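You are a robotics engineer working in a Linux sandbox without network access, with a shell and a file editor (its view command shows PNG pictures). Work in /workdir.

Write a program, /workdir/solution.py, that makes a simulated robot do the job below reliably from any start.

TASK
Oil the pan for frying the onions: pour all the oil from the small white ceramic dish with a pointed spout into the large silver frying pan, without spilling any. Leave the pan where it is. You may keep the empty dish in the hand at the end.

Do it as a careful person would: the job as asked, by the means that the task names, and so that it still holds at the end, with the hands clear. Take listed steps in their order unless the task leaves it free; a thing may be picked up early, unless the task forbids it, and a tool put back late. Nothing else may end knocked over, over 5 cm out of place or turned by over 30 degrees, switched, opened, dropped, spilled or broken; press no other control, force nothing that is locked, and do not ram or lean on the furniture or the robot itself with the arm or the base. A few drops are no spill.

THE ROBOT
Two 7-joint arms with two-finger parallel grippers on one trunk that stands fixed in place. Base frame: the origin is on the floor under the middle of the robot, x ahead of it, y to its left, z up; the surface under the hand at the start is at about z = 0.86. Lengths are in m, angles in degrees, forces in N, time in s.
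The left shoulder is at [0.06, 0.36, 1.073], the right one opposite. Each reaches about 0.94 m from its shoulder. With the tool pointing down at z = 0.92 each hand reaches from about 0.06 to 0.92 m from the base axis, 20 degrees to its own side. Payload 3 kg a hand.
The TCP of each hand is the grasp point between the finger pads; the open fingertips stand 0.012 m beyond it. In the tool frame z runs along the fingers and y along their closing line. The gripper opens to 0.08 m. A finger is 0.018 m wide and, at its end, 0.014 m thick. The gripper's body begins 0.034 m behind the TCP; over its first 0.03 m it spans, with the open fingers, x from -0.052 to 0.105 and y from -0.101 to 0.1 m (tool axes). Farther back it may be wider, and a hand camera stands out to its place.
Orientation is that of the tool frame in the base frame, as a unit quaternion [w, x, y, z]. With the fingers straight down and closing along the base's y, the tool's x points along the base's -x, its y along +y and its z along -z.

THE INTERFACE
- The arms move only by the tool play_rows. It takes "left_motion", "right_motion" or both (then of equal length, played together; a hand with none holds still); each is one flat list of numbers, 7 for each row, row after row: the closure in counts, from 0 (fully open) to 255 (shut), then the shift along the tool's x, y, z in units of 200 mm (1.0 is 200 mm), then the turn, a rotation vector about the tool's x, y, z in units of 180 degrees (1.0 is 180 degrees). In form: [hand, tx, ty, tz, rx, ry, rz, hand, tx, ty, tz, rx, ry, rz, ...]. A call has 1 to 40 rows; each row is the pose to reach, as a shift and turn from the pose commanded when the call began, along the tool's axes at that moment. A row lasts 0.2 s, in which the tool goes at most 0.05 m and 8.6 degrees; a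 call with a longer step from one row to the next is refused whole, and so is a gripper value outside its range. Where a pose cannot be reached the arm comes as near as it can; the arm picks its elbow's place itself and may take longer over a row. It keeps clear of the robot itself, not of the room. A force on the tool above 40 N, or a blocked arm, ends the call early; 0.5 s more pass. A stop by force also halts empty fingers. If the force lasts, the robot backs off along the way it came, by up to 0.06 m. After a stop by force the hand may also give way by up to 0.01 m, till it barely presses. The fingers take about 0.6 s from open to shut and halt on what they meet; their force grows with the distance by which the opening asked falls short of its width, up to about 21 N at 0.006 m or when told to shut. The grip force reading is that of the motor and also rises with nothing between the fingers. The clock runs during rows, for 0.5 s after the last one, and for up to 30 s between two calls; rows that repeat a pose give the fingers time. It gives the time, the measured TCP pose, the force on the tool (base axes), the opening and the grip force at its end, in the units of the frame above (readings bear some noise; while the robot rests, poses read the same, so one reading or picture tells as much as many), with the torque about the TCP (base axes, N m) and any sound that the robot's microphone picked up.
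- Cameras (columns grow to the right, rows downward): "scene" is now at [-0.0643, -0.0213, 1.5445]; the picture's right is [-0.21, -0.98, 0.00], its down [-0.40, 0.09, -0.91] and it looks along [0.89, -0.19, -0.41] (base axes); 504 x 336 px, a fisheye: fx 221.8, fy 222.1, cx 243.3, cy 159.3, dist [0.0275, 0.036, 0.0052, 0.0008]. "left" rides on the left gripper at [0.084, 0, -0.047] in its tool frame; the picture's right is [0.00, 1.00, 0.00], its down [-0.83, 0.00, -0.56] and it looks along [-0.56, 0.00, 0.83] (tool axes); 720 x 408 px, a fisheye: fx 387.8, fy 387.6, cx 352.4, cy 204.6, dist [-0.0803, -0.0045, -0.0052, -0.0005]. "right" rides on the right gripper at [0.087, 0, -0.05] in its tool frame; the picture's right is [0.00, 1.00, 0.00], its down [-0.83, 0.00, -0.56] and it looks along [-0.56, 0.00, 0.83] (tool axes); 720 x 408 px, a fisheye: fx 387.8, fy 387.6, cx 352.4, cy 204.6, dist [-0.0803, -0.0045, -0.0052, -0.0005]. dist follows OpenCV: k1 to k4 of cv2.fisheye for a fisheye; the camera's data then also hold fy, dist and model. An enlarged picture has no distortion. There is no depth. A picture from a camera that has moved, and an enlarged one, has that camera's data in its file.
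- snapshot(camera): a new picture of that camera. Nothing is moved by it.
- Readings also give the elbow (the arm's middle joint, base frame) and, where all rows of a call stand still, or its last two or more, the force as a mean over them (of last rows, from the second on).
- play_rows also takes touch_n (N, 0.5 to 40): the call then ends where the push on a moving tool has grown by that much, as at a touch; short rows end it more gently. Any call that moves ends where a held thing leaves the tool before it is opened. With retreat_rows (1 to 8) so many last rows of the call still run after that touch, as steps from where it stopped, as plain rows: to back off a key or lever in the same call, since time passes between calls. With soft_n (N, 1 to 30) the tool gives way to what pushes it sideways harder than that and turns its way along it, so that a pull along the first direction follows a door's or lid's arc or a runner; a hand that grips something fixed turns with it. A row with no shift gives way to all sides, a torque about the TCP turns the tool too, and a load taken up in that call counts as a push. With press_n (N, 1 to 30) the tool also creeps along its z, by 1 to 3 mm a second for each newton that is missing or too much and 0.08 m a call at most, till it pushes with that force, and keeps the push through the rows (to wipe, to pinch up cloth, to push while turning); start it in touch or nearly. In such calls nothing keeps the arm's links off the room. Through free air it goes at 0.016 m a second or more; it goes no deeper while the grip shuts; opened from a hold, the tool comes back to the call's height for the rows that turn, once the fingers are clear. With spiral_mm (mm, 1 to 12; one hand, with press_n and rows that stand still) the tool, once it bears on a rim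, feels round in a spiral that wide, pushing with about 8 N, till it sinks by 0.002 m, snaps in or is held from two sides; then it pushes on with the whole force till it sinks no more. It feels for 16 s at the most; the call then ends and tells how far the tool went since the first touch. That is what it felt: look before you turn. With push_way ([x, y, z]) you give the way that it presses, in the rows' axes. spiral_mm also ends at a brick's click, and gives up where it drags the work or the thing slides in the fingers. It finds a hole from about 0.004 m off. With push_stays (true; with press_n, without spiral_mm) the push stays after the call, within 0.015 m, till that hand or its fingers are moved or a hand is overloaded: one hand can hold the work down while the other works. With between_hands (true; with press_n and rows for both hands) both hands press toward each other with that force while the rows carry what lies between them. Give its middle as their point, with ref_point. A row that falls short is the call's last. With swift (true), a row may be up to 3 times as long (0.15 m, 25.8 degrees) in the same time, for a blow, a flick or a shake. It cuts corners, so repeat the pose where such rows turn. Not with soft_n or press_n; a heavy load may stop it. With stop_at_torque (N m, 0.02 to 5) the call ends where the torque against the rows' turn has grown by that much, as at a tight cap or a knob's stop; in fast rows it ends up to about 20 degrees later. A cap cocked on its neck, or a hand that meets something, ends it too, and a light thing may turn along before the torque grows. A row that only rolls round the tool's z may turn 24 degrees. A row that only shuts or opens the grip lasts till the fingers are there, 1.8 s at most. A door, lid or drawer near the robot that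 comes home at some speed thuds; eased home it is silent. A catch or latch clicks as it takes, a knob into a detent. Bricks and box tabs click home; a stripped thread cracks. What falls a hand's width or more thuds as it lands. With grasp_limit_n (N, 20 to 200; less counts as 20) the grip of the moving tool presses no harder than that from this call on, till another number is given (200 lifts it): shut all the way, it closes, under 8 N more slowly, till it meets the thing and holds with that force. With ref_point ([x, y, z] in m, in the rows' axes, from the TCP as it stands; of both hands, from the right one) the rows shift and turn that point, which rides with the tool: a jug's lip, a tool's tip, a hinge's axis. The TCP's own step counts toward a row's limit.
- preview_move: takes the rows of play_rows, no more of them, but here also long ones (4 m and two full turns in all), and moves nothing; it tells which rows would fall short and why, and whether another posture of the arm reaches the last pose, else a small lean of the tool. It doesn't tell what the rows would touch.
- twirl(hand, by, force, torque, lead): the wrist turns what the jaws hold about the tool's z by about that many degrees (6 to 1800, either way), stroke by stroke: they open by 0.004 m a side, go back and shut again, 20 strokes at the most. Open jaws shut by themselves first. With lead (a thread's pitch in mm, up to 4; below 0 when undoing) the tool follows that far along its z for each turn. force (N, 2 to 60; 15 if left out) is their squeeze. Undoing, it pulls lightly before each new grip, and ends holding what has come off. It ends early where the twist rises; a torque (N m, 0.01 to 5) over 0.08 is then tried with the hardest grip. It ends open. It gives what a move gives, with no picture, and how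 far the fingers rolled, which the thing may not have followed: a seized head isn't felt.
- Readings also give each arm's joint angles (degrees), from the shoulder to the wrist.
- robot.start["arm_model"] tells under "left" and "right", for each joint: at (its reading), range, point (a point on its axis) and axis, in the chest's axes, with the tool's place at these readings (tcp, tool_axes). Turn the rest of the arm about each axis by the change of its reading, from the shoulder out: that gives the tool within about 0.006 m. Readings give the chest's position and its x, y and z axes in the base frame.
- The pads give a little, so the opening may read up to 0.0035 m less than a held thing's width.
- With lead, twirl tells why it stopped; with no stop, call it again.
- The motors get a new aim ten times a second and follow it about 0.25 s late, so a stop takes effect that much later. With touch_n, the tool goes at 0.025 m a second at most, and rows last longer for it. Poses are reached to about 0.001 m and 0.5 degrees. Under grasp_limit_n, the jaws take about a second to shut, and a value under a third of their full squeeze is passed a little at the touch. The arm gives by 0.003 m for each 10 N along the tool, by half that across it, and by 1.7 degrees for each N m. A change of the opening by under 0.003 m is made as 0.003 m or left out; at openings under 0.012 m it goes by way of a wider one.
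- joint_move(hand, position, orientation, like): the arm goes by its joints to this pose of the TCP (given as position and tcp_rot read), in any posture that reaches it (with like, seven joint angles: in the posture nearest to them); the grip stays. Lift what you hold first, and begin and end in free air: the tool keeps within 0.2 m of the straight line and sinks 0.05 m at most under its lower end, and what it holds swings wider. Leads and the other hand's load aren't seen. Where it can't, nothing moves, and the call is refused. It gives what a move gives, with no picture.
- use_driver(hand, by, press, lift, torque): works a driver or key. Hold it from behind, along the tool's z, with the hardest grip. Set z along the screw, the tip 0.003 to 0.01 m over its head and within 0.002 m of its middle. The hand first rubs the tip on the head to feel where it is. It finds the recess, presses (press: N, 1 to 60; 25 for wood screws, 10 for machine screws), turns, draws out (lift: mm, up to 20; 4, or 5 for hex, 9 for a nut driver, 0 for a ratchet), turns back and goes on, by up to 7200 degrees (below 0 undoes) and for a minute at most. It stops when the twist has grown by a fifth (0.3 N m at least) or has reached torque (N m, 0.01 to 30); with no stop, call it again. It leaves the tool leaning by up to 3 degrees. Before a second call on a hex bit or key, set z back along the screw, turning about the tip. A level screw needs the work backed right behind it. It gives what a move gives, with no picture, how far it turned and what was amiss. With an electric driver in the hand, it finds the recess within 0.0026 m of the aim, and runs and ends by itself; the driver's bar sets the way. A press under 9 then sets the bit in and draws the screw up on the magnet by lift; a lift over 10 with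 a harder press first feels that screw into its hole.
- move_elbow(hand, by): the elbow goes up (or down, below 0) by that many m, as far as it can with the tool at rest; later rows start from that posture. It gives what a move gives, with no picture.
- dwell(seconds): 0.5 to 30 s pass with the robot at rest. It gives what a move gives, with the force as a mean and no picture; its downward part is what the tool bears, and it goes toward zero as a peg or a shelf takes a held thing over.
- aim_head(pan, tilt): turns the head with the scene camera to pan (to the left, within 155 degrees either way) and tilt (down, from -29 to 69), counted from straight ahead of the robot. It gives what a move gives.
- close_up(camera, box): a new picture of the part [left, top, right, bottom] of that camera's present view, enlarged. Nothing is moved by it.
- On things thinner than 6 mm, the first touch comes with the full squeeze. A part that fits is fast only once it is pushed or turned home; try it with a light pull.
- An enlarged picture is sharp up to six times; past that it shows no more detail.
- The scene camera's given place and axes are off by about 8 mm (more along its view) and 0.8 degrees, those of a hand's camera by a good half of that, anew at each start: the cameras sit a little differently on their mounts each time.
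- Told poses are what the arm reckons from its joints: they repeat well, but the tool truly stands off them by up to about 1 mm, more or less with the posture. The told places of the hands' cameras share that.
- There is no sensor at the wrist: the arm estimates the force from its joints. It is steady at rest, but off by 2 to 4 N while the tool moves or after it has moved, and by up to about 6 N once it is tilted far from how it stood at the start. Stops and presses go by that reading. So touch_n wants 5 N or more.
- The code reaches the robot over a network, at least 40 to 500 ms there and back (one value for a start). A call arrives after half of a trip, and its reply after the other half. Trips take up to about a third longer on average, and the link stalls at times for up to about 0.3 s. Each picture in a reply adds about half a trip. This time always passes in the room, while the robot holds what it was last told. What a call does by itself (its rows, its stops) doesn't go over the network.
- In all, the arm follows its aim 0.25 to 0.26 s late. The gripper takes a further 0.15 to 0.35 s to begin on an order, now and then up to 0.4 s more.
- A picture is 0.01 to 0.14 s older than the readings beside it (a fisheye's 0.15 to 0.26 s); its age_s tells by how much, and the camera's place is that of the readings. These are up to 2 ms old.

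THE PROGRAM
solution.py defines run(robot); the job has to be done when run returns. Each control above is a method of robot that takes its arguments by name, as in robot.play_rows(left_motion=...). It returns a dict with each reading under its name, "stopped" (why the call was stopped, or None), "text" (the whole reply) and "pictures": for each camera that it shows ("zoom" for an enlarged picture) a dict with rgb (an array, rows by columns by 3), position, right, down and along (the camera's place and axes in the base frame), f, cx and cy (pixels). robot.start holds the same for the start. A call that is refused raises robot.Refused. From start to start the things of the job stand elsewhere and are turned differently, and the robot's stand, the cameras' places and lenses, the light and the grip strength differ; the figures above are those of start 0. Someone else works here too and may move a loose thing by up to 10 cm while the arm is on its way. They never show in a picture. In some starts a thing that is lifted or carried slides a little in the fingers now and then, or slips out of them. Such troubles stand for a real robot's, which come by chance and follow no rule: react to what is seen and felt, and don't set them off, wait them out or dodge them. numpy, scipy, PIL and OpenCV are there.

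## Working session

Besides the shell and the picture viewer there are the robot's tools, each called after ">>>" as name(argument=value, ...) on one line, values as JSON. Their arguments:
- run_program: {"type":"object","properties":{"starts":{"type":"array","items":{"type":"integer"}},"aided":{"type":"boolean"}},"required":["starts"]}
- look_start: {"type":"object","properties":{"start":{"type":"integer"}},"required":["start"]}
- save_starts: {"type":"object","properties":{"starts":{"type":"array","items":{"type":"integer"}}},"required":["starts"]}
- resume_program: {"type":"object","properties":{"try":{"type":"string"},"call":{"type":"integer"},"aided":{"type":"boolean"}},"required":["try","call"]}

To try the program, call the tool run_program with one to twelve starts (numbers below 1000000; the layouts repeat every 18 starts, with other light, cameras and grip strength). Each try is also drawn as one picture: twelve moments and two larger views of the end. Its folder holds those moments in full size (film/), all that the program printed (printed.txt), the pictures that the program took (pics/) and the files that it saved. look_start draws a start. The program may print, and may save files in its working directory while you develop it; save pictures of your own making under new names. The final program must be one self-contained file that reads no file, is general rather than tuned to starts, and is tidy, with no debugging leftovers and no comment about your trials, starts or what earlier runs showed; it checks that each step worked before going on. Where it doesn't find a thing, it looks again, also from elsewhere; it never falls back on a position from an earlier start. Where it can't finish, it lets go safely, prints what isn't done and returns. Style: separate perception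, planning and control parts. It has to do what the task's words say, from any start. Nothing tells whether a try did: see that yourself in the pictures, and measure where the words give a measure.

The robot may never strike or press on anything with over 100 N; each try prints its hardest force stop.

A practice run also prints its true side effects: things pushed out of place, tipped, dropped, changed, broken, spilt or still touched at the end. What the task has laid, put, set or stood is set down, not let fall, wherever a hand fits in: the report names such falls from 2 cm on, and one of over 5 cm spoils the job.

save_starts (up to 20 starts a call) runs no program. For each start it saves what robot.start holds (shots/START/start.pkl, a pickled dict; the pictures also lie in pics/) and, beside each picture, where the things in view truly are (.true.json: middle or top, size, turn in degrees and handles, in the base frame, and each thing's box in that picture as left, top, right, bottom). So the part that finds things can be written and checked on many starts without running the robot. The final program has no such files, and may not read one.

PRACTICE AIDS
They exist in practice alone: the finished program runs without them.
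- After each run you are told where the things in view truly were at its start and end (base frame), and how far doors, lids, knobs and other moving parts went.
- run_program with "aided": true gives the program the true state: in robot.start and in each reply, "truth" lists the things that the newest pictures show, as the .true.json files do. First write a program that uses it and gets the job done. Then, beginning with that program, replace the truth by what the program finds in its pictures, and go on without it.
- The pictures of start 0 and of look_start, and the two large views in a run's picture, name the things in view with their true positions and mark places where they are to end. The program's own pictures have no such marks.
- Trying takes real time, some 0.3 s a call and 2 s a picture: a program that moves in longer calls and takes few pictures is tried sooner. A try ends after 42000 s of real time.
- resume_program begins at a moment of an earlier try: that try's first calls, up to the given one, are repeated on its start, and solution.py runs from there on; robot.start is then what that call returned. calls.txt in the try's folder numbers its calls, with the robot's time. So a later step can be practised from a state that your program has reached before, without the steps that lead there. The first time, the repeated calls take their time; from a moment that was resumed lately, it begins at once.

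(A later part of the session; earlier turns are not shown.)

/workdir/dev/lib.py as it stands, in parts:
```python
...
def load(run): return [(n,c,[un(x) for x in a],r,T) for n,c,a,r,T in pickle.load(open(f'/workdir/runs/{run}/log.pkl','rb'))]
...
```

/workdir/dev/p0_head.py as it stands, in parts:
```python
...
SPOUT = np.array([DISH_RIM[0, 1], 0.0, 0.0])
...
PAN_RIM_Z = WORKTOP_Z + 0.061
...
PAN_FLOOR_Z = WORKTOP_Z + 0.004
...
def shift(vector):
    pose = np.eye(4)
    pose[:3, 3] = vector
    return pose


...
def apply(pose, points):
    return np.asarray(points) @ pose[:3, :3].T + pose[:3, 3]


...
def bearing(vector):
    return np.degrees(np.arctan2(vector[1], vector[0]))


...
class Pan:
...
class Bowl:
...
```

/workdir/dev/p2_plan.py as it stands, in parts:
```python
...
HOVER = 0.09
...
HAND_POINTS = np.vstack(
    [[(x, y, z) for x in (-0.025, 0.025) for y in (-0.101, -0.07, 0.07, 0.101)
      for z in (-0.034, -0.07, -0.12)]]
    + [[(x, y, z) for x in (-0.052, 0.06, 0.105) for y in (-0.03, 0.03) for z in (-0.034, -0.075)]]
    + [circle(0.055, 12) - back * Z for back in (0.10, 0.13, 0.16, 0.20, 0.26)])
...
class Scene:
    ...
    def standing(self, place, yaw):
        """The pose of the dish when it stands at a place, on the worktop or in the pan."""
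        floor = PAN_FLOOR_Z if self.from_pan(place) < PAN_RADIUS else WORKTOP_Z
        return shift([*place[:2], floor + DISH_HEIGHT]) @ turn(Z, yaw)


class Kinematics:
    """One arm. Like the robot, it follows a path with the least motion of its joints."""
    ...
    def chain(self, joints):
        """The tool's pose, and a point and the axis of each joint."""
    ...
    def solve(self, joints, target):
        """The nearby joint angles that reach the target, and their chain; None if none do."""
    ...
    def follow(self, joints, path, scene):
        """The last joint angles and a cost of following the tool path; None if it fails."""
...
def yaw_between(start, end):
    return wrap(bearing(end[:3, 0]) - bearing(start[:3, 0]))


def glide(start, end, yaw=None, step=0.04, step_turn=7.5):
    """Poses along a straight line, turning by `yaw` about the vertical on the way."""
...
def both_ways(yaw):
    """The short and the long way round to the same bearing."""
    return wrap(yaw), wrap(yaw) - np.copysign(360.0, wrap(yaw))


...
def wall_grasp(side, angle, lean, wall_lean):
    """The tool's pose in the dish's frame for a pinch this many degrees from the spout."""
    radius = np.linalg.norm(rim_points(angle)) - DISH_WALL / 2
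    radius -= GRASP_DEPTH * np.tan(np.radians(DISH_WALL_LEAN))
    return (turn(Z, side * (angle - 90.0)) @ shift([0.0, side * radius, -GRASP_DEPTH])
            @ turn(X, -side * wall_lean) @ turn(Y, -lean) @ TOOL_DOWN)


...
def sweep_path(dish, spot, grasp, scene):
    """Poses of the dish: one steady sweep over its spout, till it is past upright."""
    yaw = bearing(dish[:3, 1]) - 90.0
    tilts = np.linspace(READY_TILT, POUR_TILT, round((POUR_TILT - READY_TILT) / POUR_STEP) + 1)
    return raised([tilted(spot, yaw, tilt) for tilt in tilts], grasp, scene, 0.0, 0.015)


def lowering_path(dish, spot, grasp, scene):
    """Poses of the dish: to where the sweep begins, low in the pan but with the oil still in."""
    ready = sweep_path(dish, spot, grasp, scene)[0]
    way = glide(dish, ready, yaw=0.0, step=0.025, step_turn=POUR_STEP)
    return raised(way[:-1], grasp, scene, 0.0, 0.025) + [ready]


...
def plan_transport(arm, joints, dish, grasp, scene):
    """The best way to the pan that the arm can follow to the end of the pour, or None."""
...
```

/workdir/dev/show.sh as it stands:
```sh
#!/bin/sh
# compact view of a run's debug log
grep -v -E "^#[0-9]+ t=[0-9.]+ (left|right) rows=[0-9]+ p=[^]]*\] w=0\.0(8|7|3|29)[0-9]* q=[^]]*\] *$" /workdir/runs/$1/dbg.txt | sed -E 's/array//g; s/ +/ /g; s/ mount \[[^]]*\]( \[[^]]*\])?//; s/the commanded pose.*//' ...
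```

```bash
cd /workdir && echo == 14; dev/show.sh 014_start14 160
```

```text
== 14
 spot_pan [ 0.612 -0.14 0.921]
 spot_pan [ 0.62 -0.136 0.921]
 handle_bearing 49.0
 spot_dishes [(([0.484, 0.472]), 30)]
 spot_bowls [0.81 0.633]/0.092 [0.78 0.438]/0.076 [0.918 0.489]/0.056 [0.882 0.351]/0.056
 spot_dishes [(([0.488, 0.472]), 30)]
 spot_dishes [(([0.482, 0.478]), 30)]
 measure_dish [0.487 0.478 0.9 ] 29 sup 0.95 err [ 0.14 0.69 -0.077] yaw -0 tilt 0/0
 spot_pan [ 0.618 -0.14 0.921]
 plan_pinch 2.6 at -105 tilt 15
 refine_dish sup 0.97 moved [0.374 0.701] err [0.255 1.03 0.115] yaw 0 tilt 0/0
 refine_dish sup 0.66 moved [0.125 0.101] err [0.147 1.024 0.183] yaw 1 tilt 0/0
 refine_dish sup 0.93 moved [0.123 0.058] err [0.148 1.052 0.302] yaw 1 tilt 0/0
#21 t=31.9 left rows=4 p=[0.4964, 0.4426, 0.8939] w=0.0042 q=[-21 0 10 152 -33 22 33] 
 spot_pan [ 0.618 -0.14 0.921]
#23 t=34.1 left rows=6 p=[0.4969, 0.4428, 0.9291] w=0.0029 q=[-19 -6 10 152 -24 27 25] 
 track_in_hand sup 0.87 moved [16.913 5.43 ] depth -9.8 tilt 4 err [-0.43 0.034 1.182] yaw 0 tilt 4/5
#25 t=36.4 left rows=9 p=[0.4953, 0.4407, 0.9449] w=0.0 q=[-20 -10 10 155 -28 24 27] stopped in row 8 (left hand): the held thing left the tool; 
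 spot_dishes [(([0.495, 0.458]), 42)]
 spot_bowls [0.779 0.448]/0.076 [0.812 0.643]/0.092 [0.917 0.499]/0.056 [0.884 0.364]/0.056
 spot_dishes [(([0.493, 0.458]), 36)]
 spot_dishes [(([0.497, 0.456]), 42)]
 measure_dish [0.495 0.455 0.9 ] 41 sup 0.88 err [0.214 0.926 0.067] yaw 0 tilt 1/0
 spot_pan [ 0.618 -0.14 0.921]
 plan_pinch 2.7 at -105 tilt 15
 refine_dish sup 0.94 moved [0.229 0.119] err [0.242 1.085 0.222] yaw 0 tilt 1/0
 refine_dish sup 0.81 moved [0.127 0.042] err [0.229 1.125 0.343] yaw 0 tilt 1/0
 refine_dish sup 0.77 moved [0.116 0.032] err [0.213 1.138 0.457] yaw 0 tilt 1/0
#43 t=63.5 left rows=4 p=[0.5103, 0.4208, 0.8944] w=0.0042 q=[-21 2 15 148 -31 28 46] 
 spot_pan [ 0.618 -0.14 0.921]
#45 t=65.8 left rows=6 p=[0.5107, 0.4214, 0.9287] w=0.0041 q=[-20 -4 15 148 -24 33 40] 
 track_in_hand sup 0.87 moved [1.094 1.562] depth 6.3 tilt 1 err [0.31 0.699 0.906] yaw -1 tilt 1/0
#47 t=73.8 left rows=34 p=[0.6427, -0.0711, 0.9395] w=0.0041 q=[ 2 45 42 86 -17 55 -115] 
 track_in_hand sup 0.99 moved [0.741 2.799] depth 6.1 tilt 2 err [ 0.207 -0.59 0.653] yaw 0 tilt 2/1
 spot_pan [ 0.618 -0.136 0.921]
#50 t=76.2 left rows=6 p=[0.6426, -0.0706, 0.9229] w=0.0041 q=[ 10 40 33 92 -32 47 -105] 
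 track_in_hand sup 0.75 moved [0.426 0.622] depth 6.3 tilt 15 err [ 0.229 -0.265 0.995] yaw 1 tilt 15/16
#52 t=82.9 left rows=29 p=[0.5892, -0.1127, 0.993] w=0.004 q=[ 56 42 4 91 -93 90 -64] 
 track_in_hand sup 0.94 moved [1.906 0.625] depth 4.6 tilt 100 err [ 1.574 0.228 -0.656] yaw 3 tilt 100/101
#54 t=87.5 left rows=18 p=[0.6433, -0.0709, 0.9228] w=0.004 q=[ 12 40 30 91 -30 47 -105] 
 track_in_hand sup 0.83 moved [1.266 0.348] depth 5.1 tilt 16 err [ 0.727 -0.661 0.365] yaw 1 tilt 16/16
 oil_edge 0.05427432805299759
#56 t=89.6 left rows=6 p=[0.6442, -0.0696, 0.9947] w=0.004 q=[ 3 40 40 84 -14 58 -116] 
 track_in_hand sup 0.90 moved [0.022 0.131] depth 6.2 tilt 0 err [0.113 0.033 0.837] yaw 0 tilt 0/1
```

```bash
cd /workdir && grep -E "^#(1[0-9]|2[0-9]) " runs/014_start17/dbg.txt | cut -c1-400; echo; grep -E "^#(2[0-9]|3[0-9]) " runs/014_start12/dbg.txt | cut -c1-400; tail -12 runs/014_start17/calls.txt | cut -c1-250; cat dev/lib.py; cat dev/t_plan.py
```

```text
#10 t=16.0 left rows=10 p=[0.604, 0.3416, 1.0601] w=0.08 q=[ -1   8  -2 108  13  79  37]  
#12 t=20.1 left rows=16 p=[0.569, 0.3754, 1.0319] w=0.08 q=[  0  -5  -2 131   4  52 -52]  
#15 t=30.0 left rows=25 p=[0.5876, 0.3044, 0.9839] w=0.0296 q=[   4    3    2  128    0   49 -202]  
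#17 t=32.1 left rows=7 p=[0.5879, 0.3035, 0.9261] w=0.0296 q=[   4    9    2  130   -1   41 -201]  
#19 t=34.0 left rows=6 p=[0.5869, 0.3045, 0.893] w=0.0296 q=[   4   13    2  131   -1   36 -200]  
#21 t=36.2 left rows=4 p=[0.5887, 0.3053, 0.8983] w=0.0051 q=[   4   12    2  131   -2   36 -199]  
#23 t=38.6 left rows=7 p=[0.5874, 0.3054, 0.9239] w=0.0043 q=[   8    8   -1  133  -16   36 -188]  
#25 t=41.1 left rows=8 p=[0.5884, 0.3034, 0.9282] w=0.0043 q=[   8    8   -1  133  -16   37 -188]  
#27 t=44.1 left rows=11 p=[0.5893, 0.3035, 0.8935] w=0.0043 q=[   8   12   -1  133  -19   32 -185]  
#28 t=45.9 left rows=4 p=[0.5893, 0.3035, 0.8934] w=0.03 q=[   8   12   -1  133  -19   32 -185]  
#29 t=47.8 left rows=7 p=[0.5884, 0.3035, 0.9796] w=0.03 q=[   8    2    0  131  -15   43 -190]  

#21 t=40.8 left rows=4 p=[0.5189, 0.3433, 0.8942] w=0.0039 q=[  17    9  -13  135   -5   51 -152]  
#23 t=43.3 left rows=6 p=[0.5191, 0.3429, 0.9288] w=0.0039 q=[  17    4  -13  134   -6   55 -151]  
#25 t=50.2 left rows=27 p=[0.6227, -0.181, 0.9411] w=0.0038 q=[ 41  64  -1  36  14  86 -66]  
#28 t=52.4 left rows=6 p=[0.625, -0.1851, 0.9283] w=0.0038 q=[ 48  56  -8  52   6  72 -63]  
#30 t=59.1 left rows=29 p=[0.5424, -0.2244, 1.0124] w=0.0038 q=[ 96  61 -48  74 -49  69 -15]  
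#32 t=63.5 left rows=18 p=[0.6254, -0.1847, 0.929] w=0.0038 q=[ 49  56  -9  53   7  72 -63]  
#34 t=65.2 left rows=6 p=[0.6254, -0.1833, 0.974] w=0.0038 q=[ 42  69  -4  23  12  93 -64]  
#36 t=68.7 left rows=13 p=[0.5614, -0.2452, 0.9342] w=0.0038 q=[ 41  65  16  37   0  83 -56]  
#38 t=71.8 left rows=11 p=[0.5612, -0.246, 0.8992] w=0.0038 q=[ 41  66  16  40   0  79 -56]  
#39 t=73.6 left rows=4 p=[0.561, -0.246, 0.8989] w=0.0298 q=[ 41  66  16  40   0  79 -56]  
18 32.1 s snapshot
19 34.0 s play_rows
20 34.1 s snapshot
21 36.2 s play_rows
22 36.2 s snapshot
23 38.6 s play_rows
24 38.7 s snapshot
25 41.1 s play_rows
26 41.2 s snapshot
27 44.1 s play_rows
28 45.9 s play_rows
29 47.8 s play_rows
import pickle,sys,numpy as np,cv2
from PIL import Image
exec(open('/workdir/dev/p0_head.py').read()+open('/workdir/dev/p1_perc.py').read()+open('/workdir/dev/p2_plan.py').read())
np.set_printoptions(precision=2,suppress=True,linewidth=200)
def un(x): return View(x[1],x[2]) if isinstance(x,tuple) and len(x)==3 and isinstance(x[0],str) else [un(y) for y in x] if isinstance(x,list) else x
def load(run): return [(n,c,[un(x) for x in a],r,T) for n,c,a,r,T in pickle.load(open(f'/workdir/runs/{run}/log.pkl','rb'))]
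def true_dish(T):
    t=T['oil dish']; return shift(t['centre'])@turn(Z,t['yaw'])@shift([-0.005,0,0.02])
def draw(view,dish,mount=None,s=2,crop=True,extra=None):
    im=cv2.resize(np.asarray(view.picture['rgb']).astype(np.uint8),None,fx=s,fy=s,interpolation=cv2.INTER_CUBIC)
    for o,c in ((RIM_OUTER,(255,0,0)),(RIM_INNER,(0,0,255))):
        p=(view.project(apply(dish,o),mount)+0.5)*s-0.5
        for q in p: cv2.circle(im,tuple(int(v*8) for v in q),8,c,-1,shift=3)
    if extra is not None:
        for q in (view.project(apply(dish,extra),mount)+0.5)*s-0.5: cv2.circle(im,tuple(int(v*8) for v in q),8,(0,200,0),-1,shift=3)
    if crop:
        c=p.mean(0); r=np.ptp(p,axis=0).max()*0.65
        M=np.array([[600/(2*r),0,300-c[0]*600/(2*r)],[0,600/(2*r),300-c[1]*600/(2*r)]])
        im=cv2.warpAffine(im,M,(600,600))
    return im
def sheet(ims,cols,out):
    while len(ims)%cols: ims=ims+[ims[0]*0]
    Image.fromarray(np.vstack([np.hstack(ims[i:i+cols]) for i in range(0,len(ims),cols)])).save(out)
from lib import *
import time
src=open('/workdir/dev/p3_ctrl.py').read(); exec(src[:src.index('class Halt')])
np.set_printoptions(precision=3)
st=pickle.load(open('/workdir/shots/0/start.pkl','rb')); arm=Kinematics(st,'right' if len(sys.argv)>3 else 'left')
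rng=np.random.default_rng(int(sys.argv[1])); inpan=len(sys.argv)>3
for i in range(int(sys.argv[2])):
    off=np.array([rng.choice([-.05,0,.05]),rng.choice([0,.05,.1]),0])
    scene=Scene(Pan(np.array([.573,-.2355,PAN_RIM_Z])+off,50.),[Bowl(np.array([.73,.342,0])+off,.076),Bowl(np.array([.757,.537,0])+off,.092)])
    p=np.array([rng.uniform(.42,.60),rng.uniform(.2,.47),0])+off
    p[0]=max(p[0],.42)
    if inpan: p=scene.pan.middle+0.085*np.sqrt(rng.uniform())*heading(rng.uniform(0,360))
    dish=scene.standing(p,rng.uniform(-180,180)); tool=MAKING_WAY if inpan else arm.tool; q=arm.solve(arm.home,arm.tool)[0]
    for pp in glide(arm.tool,tool): q=arm.solve(q,pp)[0]
    ok=True; ok=True
    for tgt,vs in ((np.array([.53,.36*arm.side,.9]),NEAR_VIEWS),(dish[:3,3],NEAR_VIEWS),*[(dish[:3,3],v) for v in CLOSE_VIEWS]):
        path=plan_view(arm,q,tool,tgt,vs,scene)
        if not path: ok=False; break
        q=arm.follow(q,path,scene)[0]; tool=path[-1]
    rho=np.linalg.norm((p-arm.shoulder)[:2])
    if not ok: print('no look',vs[0],round(rho,2),flush=True); continue
    t0=time.time(); o=plan_pinch(arm,q,tool,dish,scene); dt=time.time()-t0
    if not o: print(f'NONE {dt:.1f}s',(dish[:3,3]-off)[:2],off[:2],round(bearing(dish[:,0])),round(rho,2),flush=True); continue
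    q1,c1=arm.follow(q,o.approach+glide(o.approach[-1],dish@o.closing),scene); tr=plan_transport(arm,q1,dish,o.holding,scene)
    tips=[apply(p,SPOUT)[2].item()-PAN_FLOOR_Z for p in sweep_path(tr.carrying[-1],tr.spot,o.holding,scene)]
    if o.cost>9 or dt>8 or tips[7]>.05: print(f'{dt:.1f}s',round(rho,2),(dish[:3,3]-off)[:2],round(bearing(dish[:,0])),'grasp',round(bearing(o.closing[:,3])),'tool tilt',round(180-tilt_of(o.closing)),f'cost {o.cost:.1f} {c1:.1f} {tr.cost:.1f} rows',len(tr.turning),len(tr.carrying),'fall',np.array(tips)[[3,7,11,14]],flush=True)
```

View /workdir/runs/014_start17/film.png

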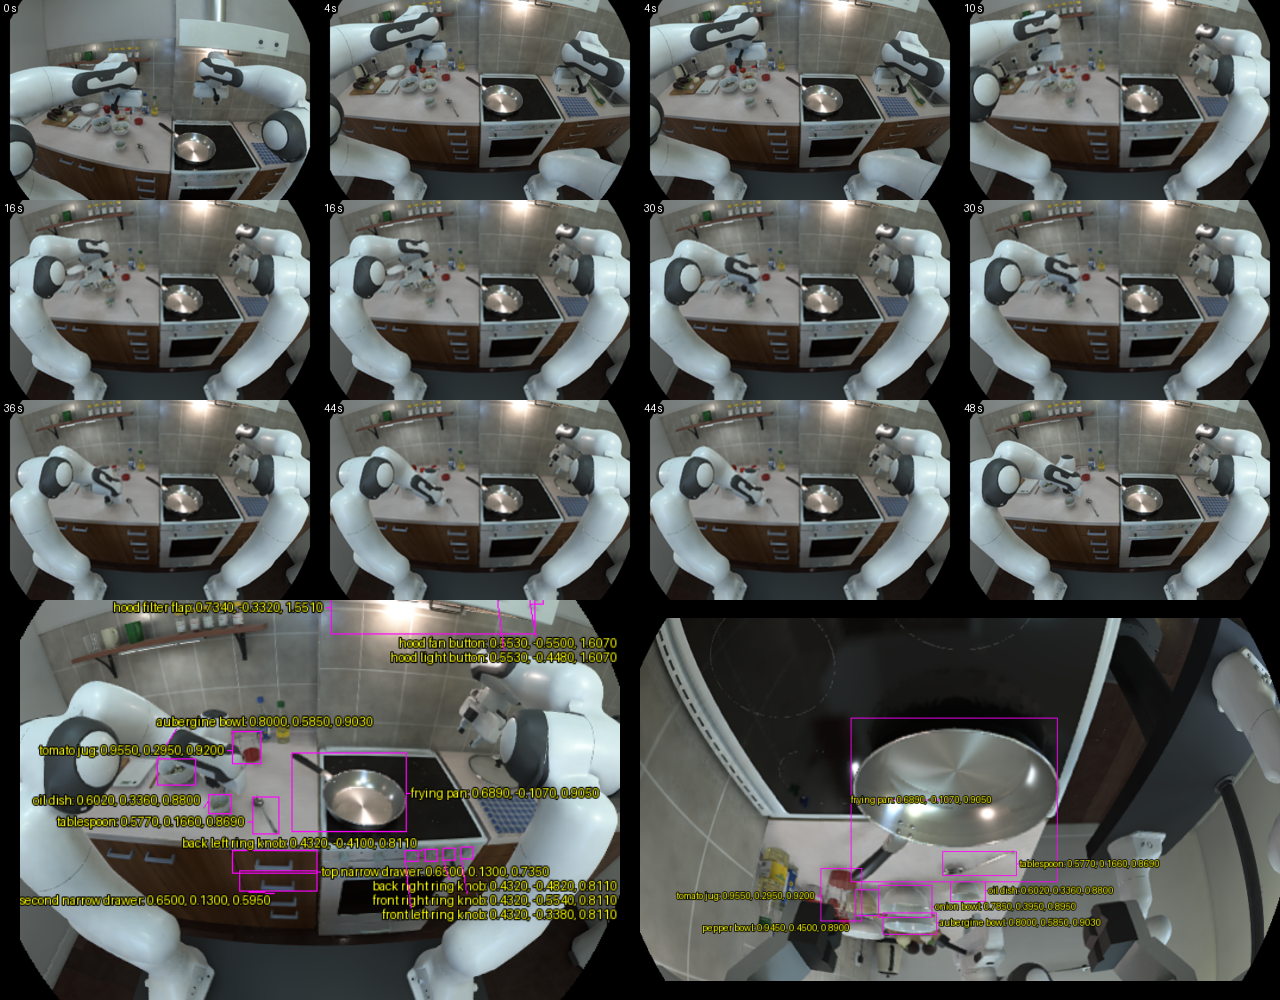

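```bash
cd /workdir/dev && cat > t_17.py <<'EOF'
from lib import *
import time
src=open('/workdir/dev/p3_ctrl.py').read(); exec(src[:src.index('class Halt')])
st=pickle.load(open('/workdir/shots/17/start.pkl','rb')); arm=Kinematics(st,'left')
print(arm.low,arm.high)
scene=Scene(Pan(np.array([.618,-.19,PAN_RIM_Z]),48.),[Bowl(np.array([.778,.393,0]),.076),Bowl(np.array([.811,.591,0]),.092)])
dish=scene.standing(np.array([.605,.338,0]),167)
q=np.array([0,-5,-2,131,4,52,-52.]); tool=arm.chain(q)[0]
for leans in ((10,11),(5,11),(0,11),(-5,11),(10,0),(0,0)):
  for side in (-1,1):
    out=[]
    for angle in (45,60,75,90,105,120,135,150):
        closing=wall_grasp(side,angle,*leans); holding=wall_grasp(side,angle,leans[0],11)
        gap=scene.gap(apply(dish@closing,HAND_POINTS)); hover=dish@closing@shift(-HOVER*Z); res='-'
        for yaw in both_ways(yaw_between(tool,hover)):
            r=arm.follow(q,glide(tool,hover,yaw)+glide(hover,dish@closing),scene)
            if r:
                t=plan_transport(arm,r[0],dish,holding,scene); res=f'{r[0][-1]:.0f}:{r[1]:.1f}+{t and round(t.cost,1)}'
        out.append(f'{angle}[{gap*1e3:.0f}]{res}')
    print(leans,side,' '.join(out),flush=True)
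EOF
python3 t_17.py; python3 - <<'EOF'
import json,glob
for s in range(18):
    ts={}
    for f in glob.glob(f'/workdir/shots/{s}/pics/*.true.json'):
        d=json.load(open(f)); d=d if isinstance(d,list) else d.get('things',d)
        for t in d: ts[t['name']]=t
    g=lambda n: (ts[n]['centre'][:2],ts[n].get('yaw')) if n in ts else None
    print(s,g('oil dish'),g('frying pan'),g('onion bowl'))
EOF
```

```text
[-164.  -99. -164.    6. -164.  -33. -209.] [164.  99. 164. 174. 164. 179. 119.]
(10, 11) -1 45[-3]-170:0.5+9.2 60[-21]-182:0.5+7.7 75[-33]-193:0.7+6.1 90[-33]-203:2.6+4.1 105[-33]- 120[-33]- 135[-33]- 150[-33]112:2.2+5.2
(10, 11) 1 45[43]- 60[43]-195:1.5+None 75[43]-183:0.6+None 90[43]-171:0.6+None 105[7]-160:0.5+None 120[-21]-149:0.5+None 135[-33]-138:0.5+4.5 150[-33]-127:0.4+3.7
(5, 11) -1 45[21]-169:0.5+9.5 60[-12]-182:0.5+8.0 75[-23]-194:0.8+6.6 90[-23]-206:3.4+5.3 105[-23]- 120[-30]- 135[-30]- 150[-30]108:1.4+3.6
(5, 11) 1 45[46]- 60[46]-197:2.0+12.9 75[46]-183:0.6+None 90[46]-171:0.6+None 105[31]-158:0.5+None 120[-12]-147:0.5+None 135[-23]-135:0.5+None 150[-23]-124:0.4+4.0
(0, 11) -1 45[48]-168:0.5+10.0 60[-3]-183:0.5+8.5 75[-14]-196:1.1+7.2 90[-14]- 105[-14]- 120[-28]- 135[-28]115:3.4+5.6 150[-28]103:0.9+3.1
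(0, 11) 1 45[48]- 60[48]-200:2.8+11.3 75[48]-184:0.6+11.2 90[48]-169:0.6+None 105[48]-156:0.5+None 120[-3]-144:0.5+None 135[-14]-132:0.5+None 150[-14]-120:0.4+6.8
(-5, 11) -1 45[46]-166:0.5+10.4 60[6]-184:0.5+9.0 75[-5]-199:1.6+8.0 90[-5]- 105[-5]- 120[-26]- 135[-30]110:2.2+4.5 150[-30]99:0.6+2.9
(-5, 11) 1 45[46]- 60[46]-204:4.1+12.3 75[46]-185:0.6+8.4 90[46]-168:0.6+None 105[46]-153:0.5+None 120[6]-140:0.5+None 135[-5]-127:0.5+None 150[-5]-116:0.4+None
(10, 0) -1 45[-21]-156:0.5+9.2 60[-27]-168:0.5+7.7 75[-27]-180:0.5+6.0 90[-27]-192:0.7+3.9 105[-27]-203:2.9+None 120[-13]- 135[-13]- 150[-13]-
(10, 0) 1 45[49]- 60[49]- 75[49]-197:1.4+None 90[49]-185:0.6+None 105[-12]-172:0.5+None 120[-27]-160:0.5+None 135[-27]-148:0.5+5.3 150[-27]-136:0.4+5.1
(0, 0) -1 45[18]-150:0.5+11.0 60[-8]-165:0.5+9.5 75[-8]-180:0.5+7.8 90[-8]-195:0.9+6.8 105[-8]- 120[-8]- 135[-8]- 150[-8]107:1.3+5.3
(0, 0) 1 45[68]- 60[68]- 75[68]-202:2.3+12.2 90[68]-186:0.6+None 105[26]-171:0.5+None 120[-8]-156:0.5+None 135[-8]-142:0.5+None 150[-8]-127:0.4+8.1
0 ([0.463, 0.31], -135.0) ([0.639, -0.157], 50.0) None
1 ([0.454, 0.443], -131.0) ([0.589, -0.057], 50.0) ([0.685, 0.445], -78.0)
2 ([0.446, 0.434], -151.0) ([0.639, -0.107], 50.0) None
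3 ([0.513, 0.506], -33.0) ([0.639, -0.057], 50.0) None
4 ([0.502, 0.365], -33.0) ([0.689, -0.107], 50.0) ([0.785, 0.395], -78.0)
5 ([0.455, 0.488], -135.0) ([0.639, -0.057], 50.0) ([0.735, 0.445], -78.0)
6 ([0.467, 0.456], -97.0) ([0.639, -0.057], 50.0) ([0.735, 0.445], -78.0)
7 ([0.542, 0.411], 66.0) ([0.689, -0.157], 50.0) ([0.785, 0.345], -78.0)
8 ([0.472, 0.357], -107.0) ([0.589, -0.107], 50.0) ([0.685, 0.395], -78.0)
9 ([0.503, 0.295], -8.0) ([0.639, -0.107], 50.0) ([0.735, 0.395], -78.0)
10 ([0.51, 0.373], -173.0) ([0.639, -0.107], 50.0) ([0.735, 0.395], -78.0)
11 ([0.558, 0.385], -62.0) ([0.689, -0.057], 50.0) None
12 ([0.501, 0.38], 154.0) ([0.639, -0.157], 50.0) None
13 ([0.579, 0.462], -36.0) ([0.689, -0.107], 50.0) None
14 ([0.491, 0.48], 29.0) ([0.689, -0.057], 50.0) ([0.785, 0.445], -78.0)
15 ([0.457, 0.333], 34.0) ([0.589, -0.107], 50.0) ([0.685, 0.395], -78.0)
16 ([0.477, 0.389], 21.0) ([0.639, -0.057], 50.0) None
17 ([0.6, 0.338], 167.0) ([0.689, -0.107], 50.0) None
```

```bash
cd /workdir/dev && cat > t_17b.py <<'EOF'
exec(open('t_17.py').read().split('for leans in')[0])
def detail(side,angle,leans):
    closing=wall_grasp(side,angle,*leans); holding=wall_grasp(side,angle,leans[0],11); hover=dish@closing@shift(-HOVER*Z)
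    for yaw in both_ways(yaw_between(tool,hover)):
        r=arm.follow(q,glide(tool,hover,yaw)+glide(hover,dish@closing),scene)
        if not r: continue
        t=plan_transport(arm,r[0],dish,holding,scene)
        if not t: print(side,angle,leans,None); continue
        sw=sweep_path(t.carrying[-1],t.spot,holding,scene)
        way=t.turning+t.carrying+lowering_path(t.carrying[-1],t.spot,holding,scene)+sw
        qs=[r[0]]
        for p in way: qs.append(arm.solve(qs[-1],p@holding)[0])
        qs=np.array(qs)
        print(side,angle,leans,f'cost {t.cost:.1f} bearing {bearing(t.carrying[-1][:,0]):.0f} off {np.linalg.norm(t.spot-scene.pan.middle):.3f} fall',np.round([1e3*(apply(p,SPOUT)[2]-PAN_FLOOR_Z) for p in sw[3::3]]),'min',qs.min(0).round(),'max',qs.max(0).round(),'fast',np.abs(np.diff(qs,axis=0)).max().round())
for B in (POUR_BEARINGS,(-100,-85,-115,-70,-130,-150,-55,-40,-170,170,100,80,120,60)):
  POUR_BEARINGS=B
  for c in ((1,75,(0,11)),(1,90,(10,11)),(1,75,(10,11)),(1,90,(0,11)),(-1,45,(5,11)),(1,75,(-5,11))): detail(*c)
EOF
python3 t_17b.py
```

```text
[-164.  -99. -164.    6. -164.  -33. -209.] [164.  99. 164. 174. 164. 179. 119.]
1 75 (0, 11) cost 11.2 bearing 165 off 0.050 fall [54. 58. 69. 86.] min [   5.    8.  -34.   37. -111.   32. -186.] max [ 87.  65.  14. 133. -18.  83. -40.] fast 11.0
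1 90 (10, 11) None
1 75 (10, 11) None
1 90 (0, 11) None
-1 45 (5, 11) cost 9.5 bearing -145 off 0.000 fall [ 74.  82. 108. 141.] min [   2.    8.  -54.   83.  -68.   31. -169.] max [ 95.  61.   2. 133.  22.  67. -10.] fast 7.0
1 75 (-5, 11) cost 8.4 bearing -175 off 0.050 fall [35. 48. 64. 97.] min [   5.    6.  -36.   43.  -90.   25. -187.] max [ 87.  61.  10. 137. -17.  80. -56.] fast 9.0
1 75 (0, 11) cost 11.2 bearing 165 off 0.050 fall [54. 58. 69. 86.] min [   5.    8.  -34.   37. -111.   32. -186.] max [ 87.  65.  14. 133. -18.  83. -40.] fast 11.0
1 90 (10, 11) None
1 75 (10, 11) None
1 90 (0, 11) None
-1 45 (5, 11) cost 9.5 bearing -145 off 0.000 fall [ 74.  82. 108. 141.] min [   2.    8.  -54.   83.  -68.   31. -169.] max [ 95.  61.   2. 133.  22.  67. -10.] fast 7.0
1 75 (-5, 11) cost 8.4 bearing -175 off 0.050 fall [35. 48. 64. 97.] min [   5.    6.  -36.   43.  -90.   25. -187.] max [ 87.  61.  10. 137. -17.  80. -56.] fast 9.0
```

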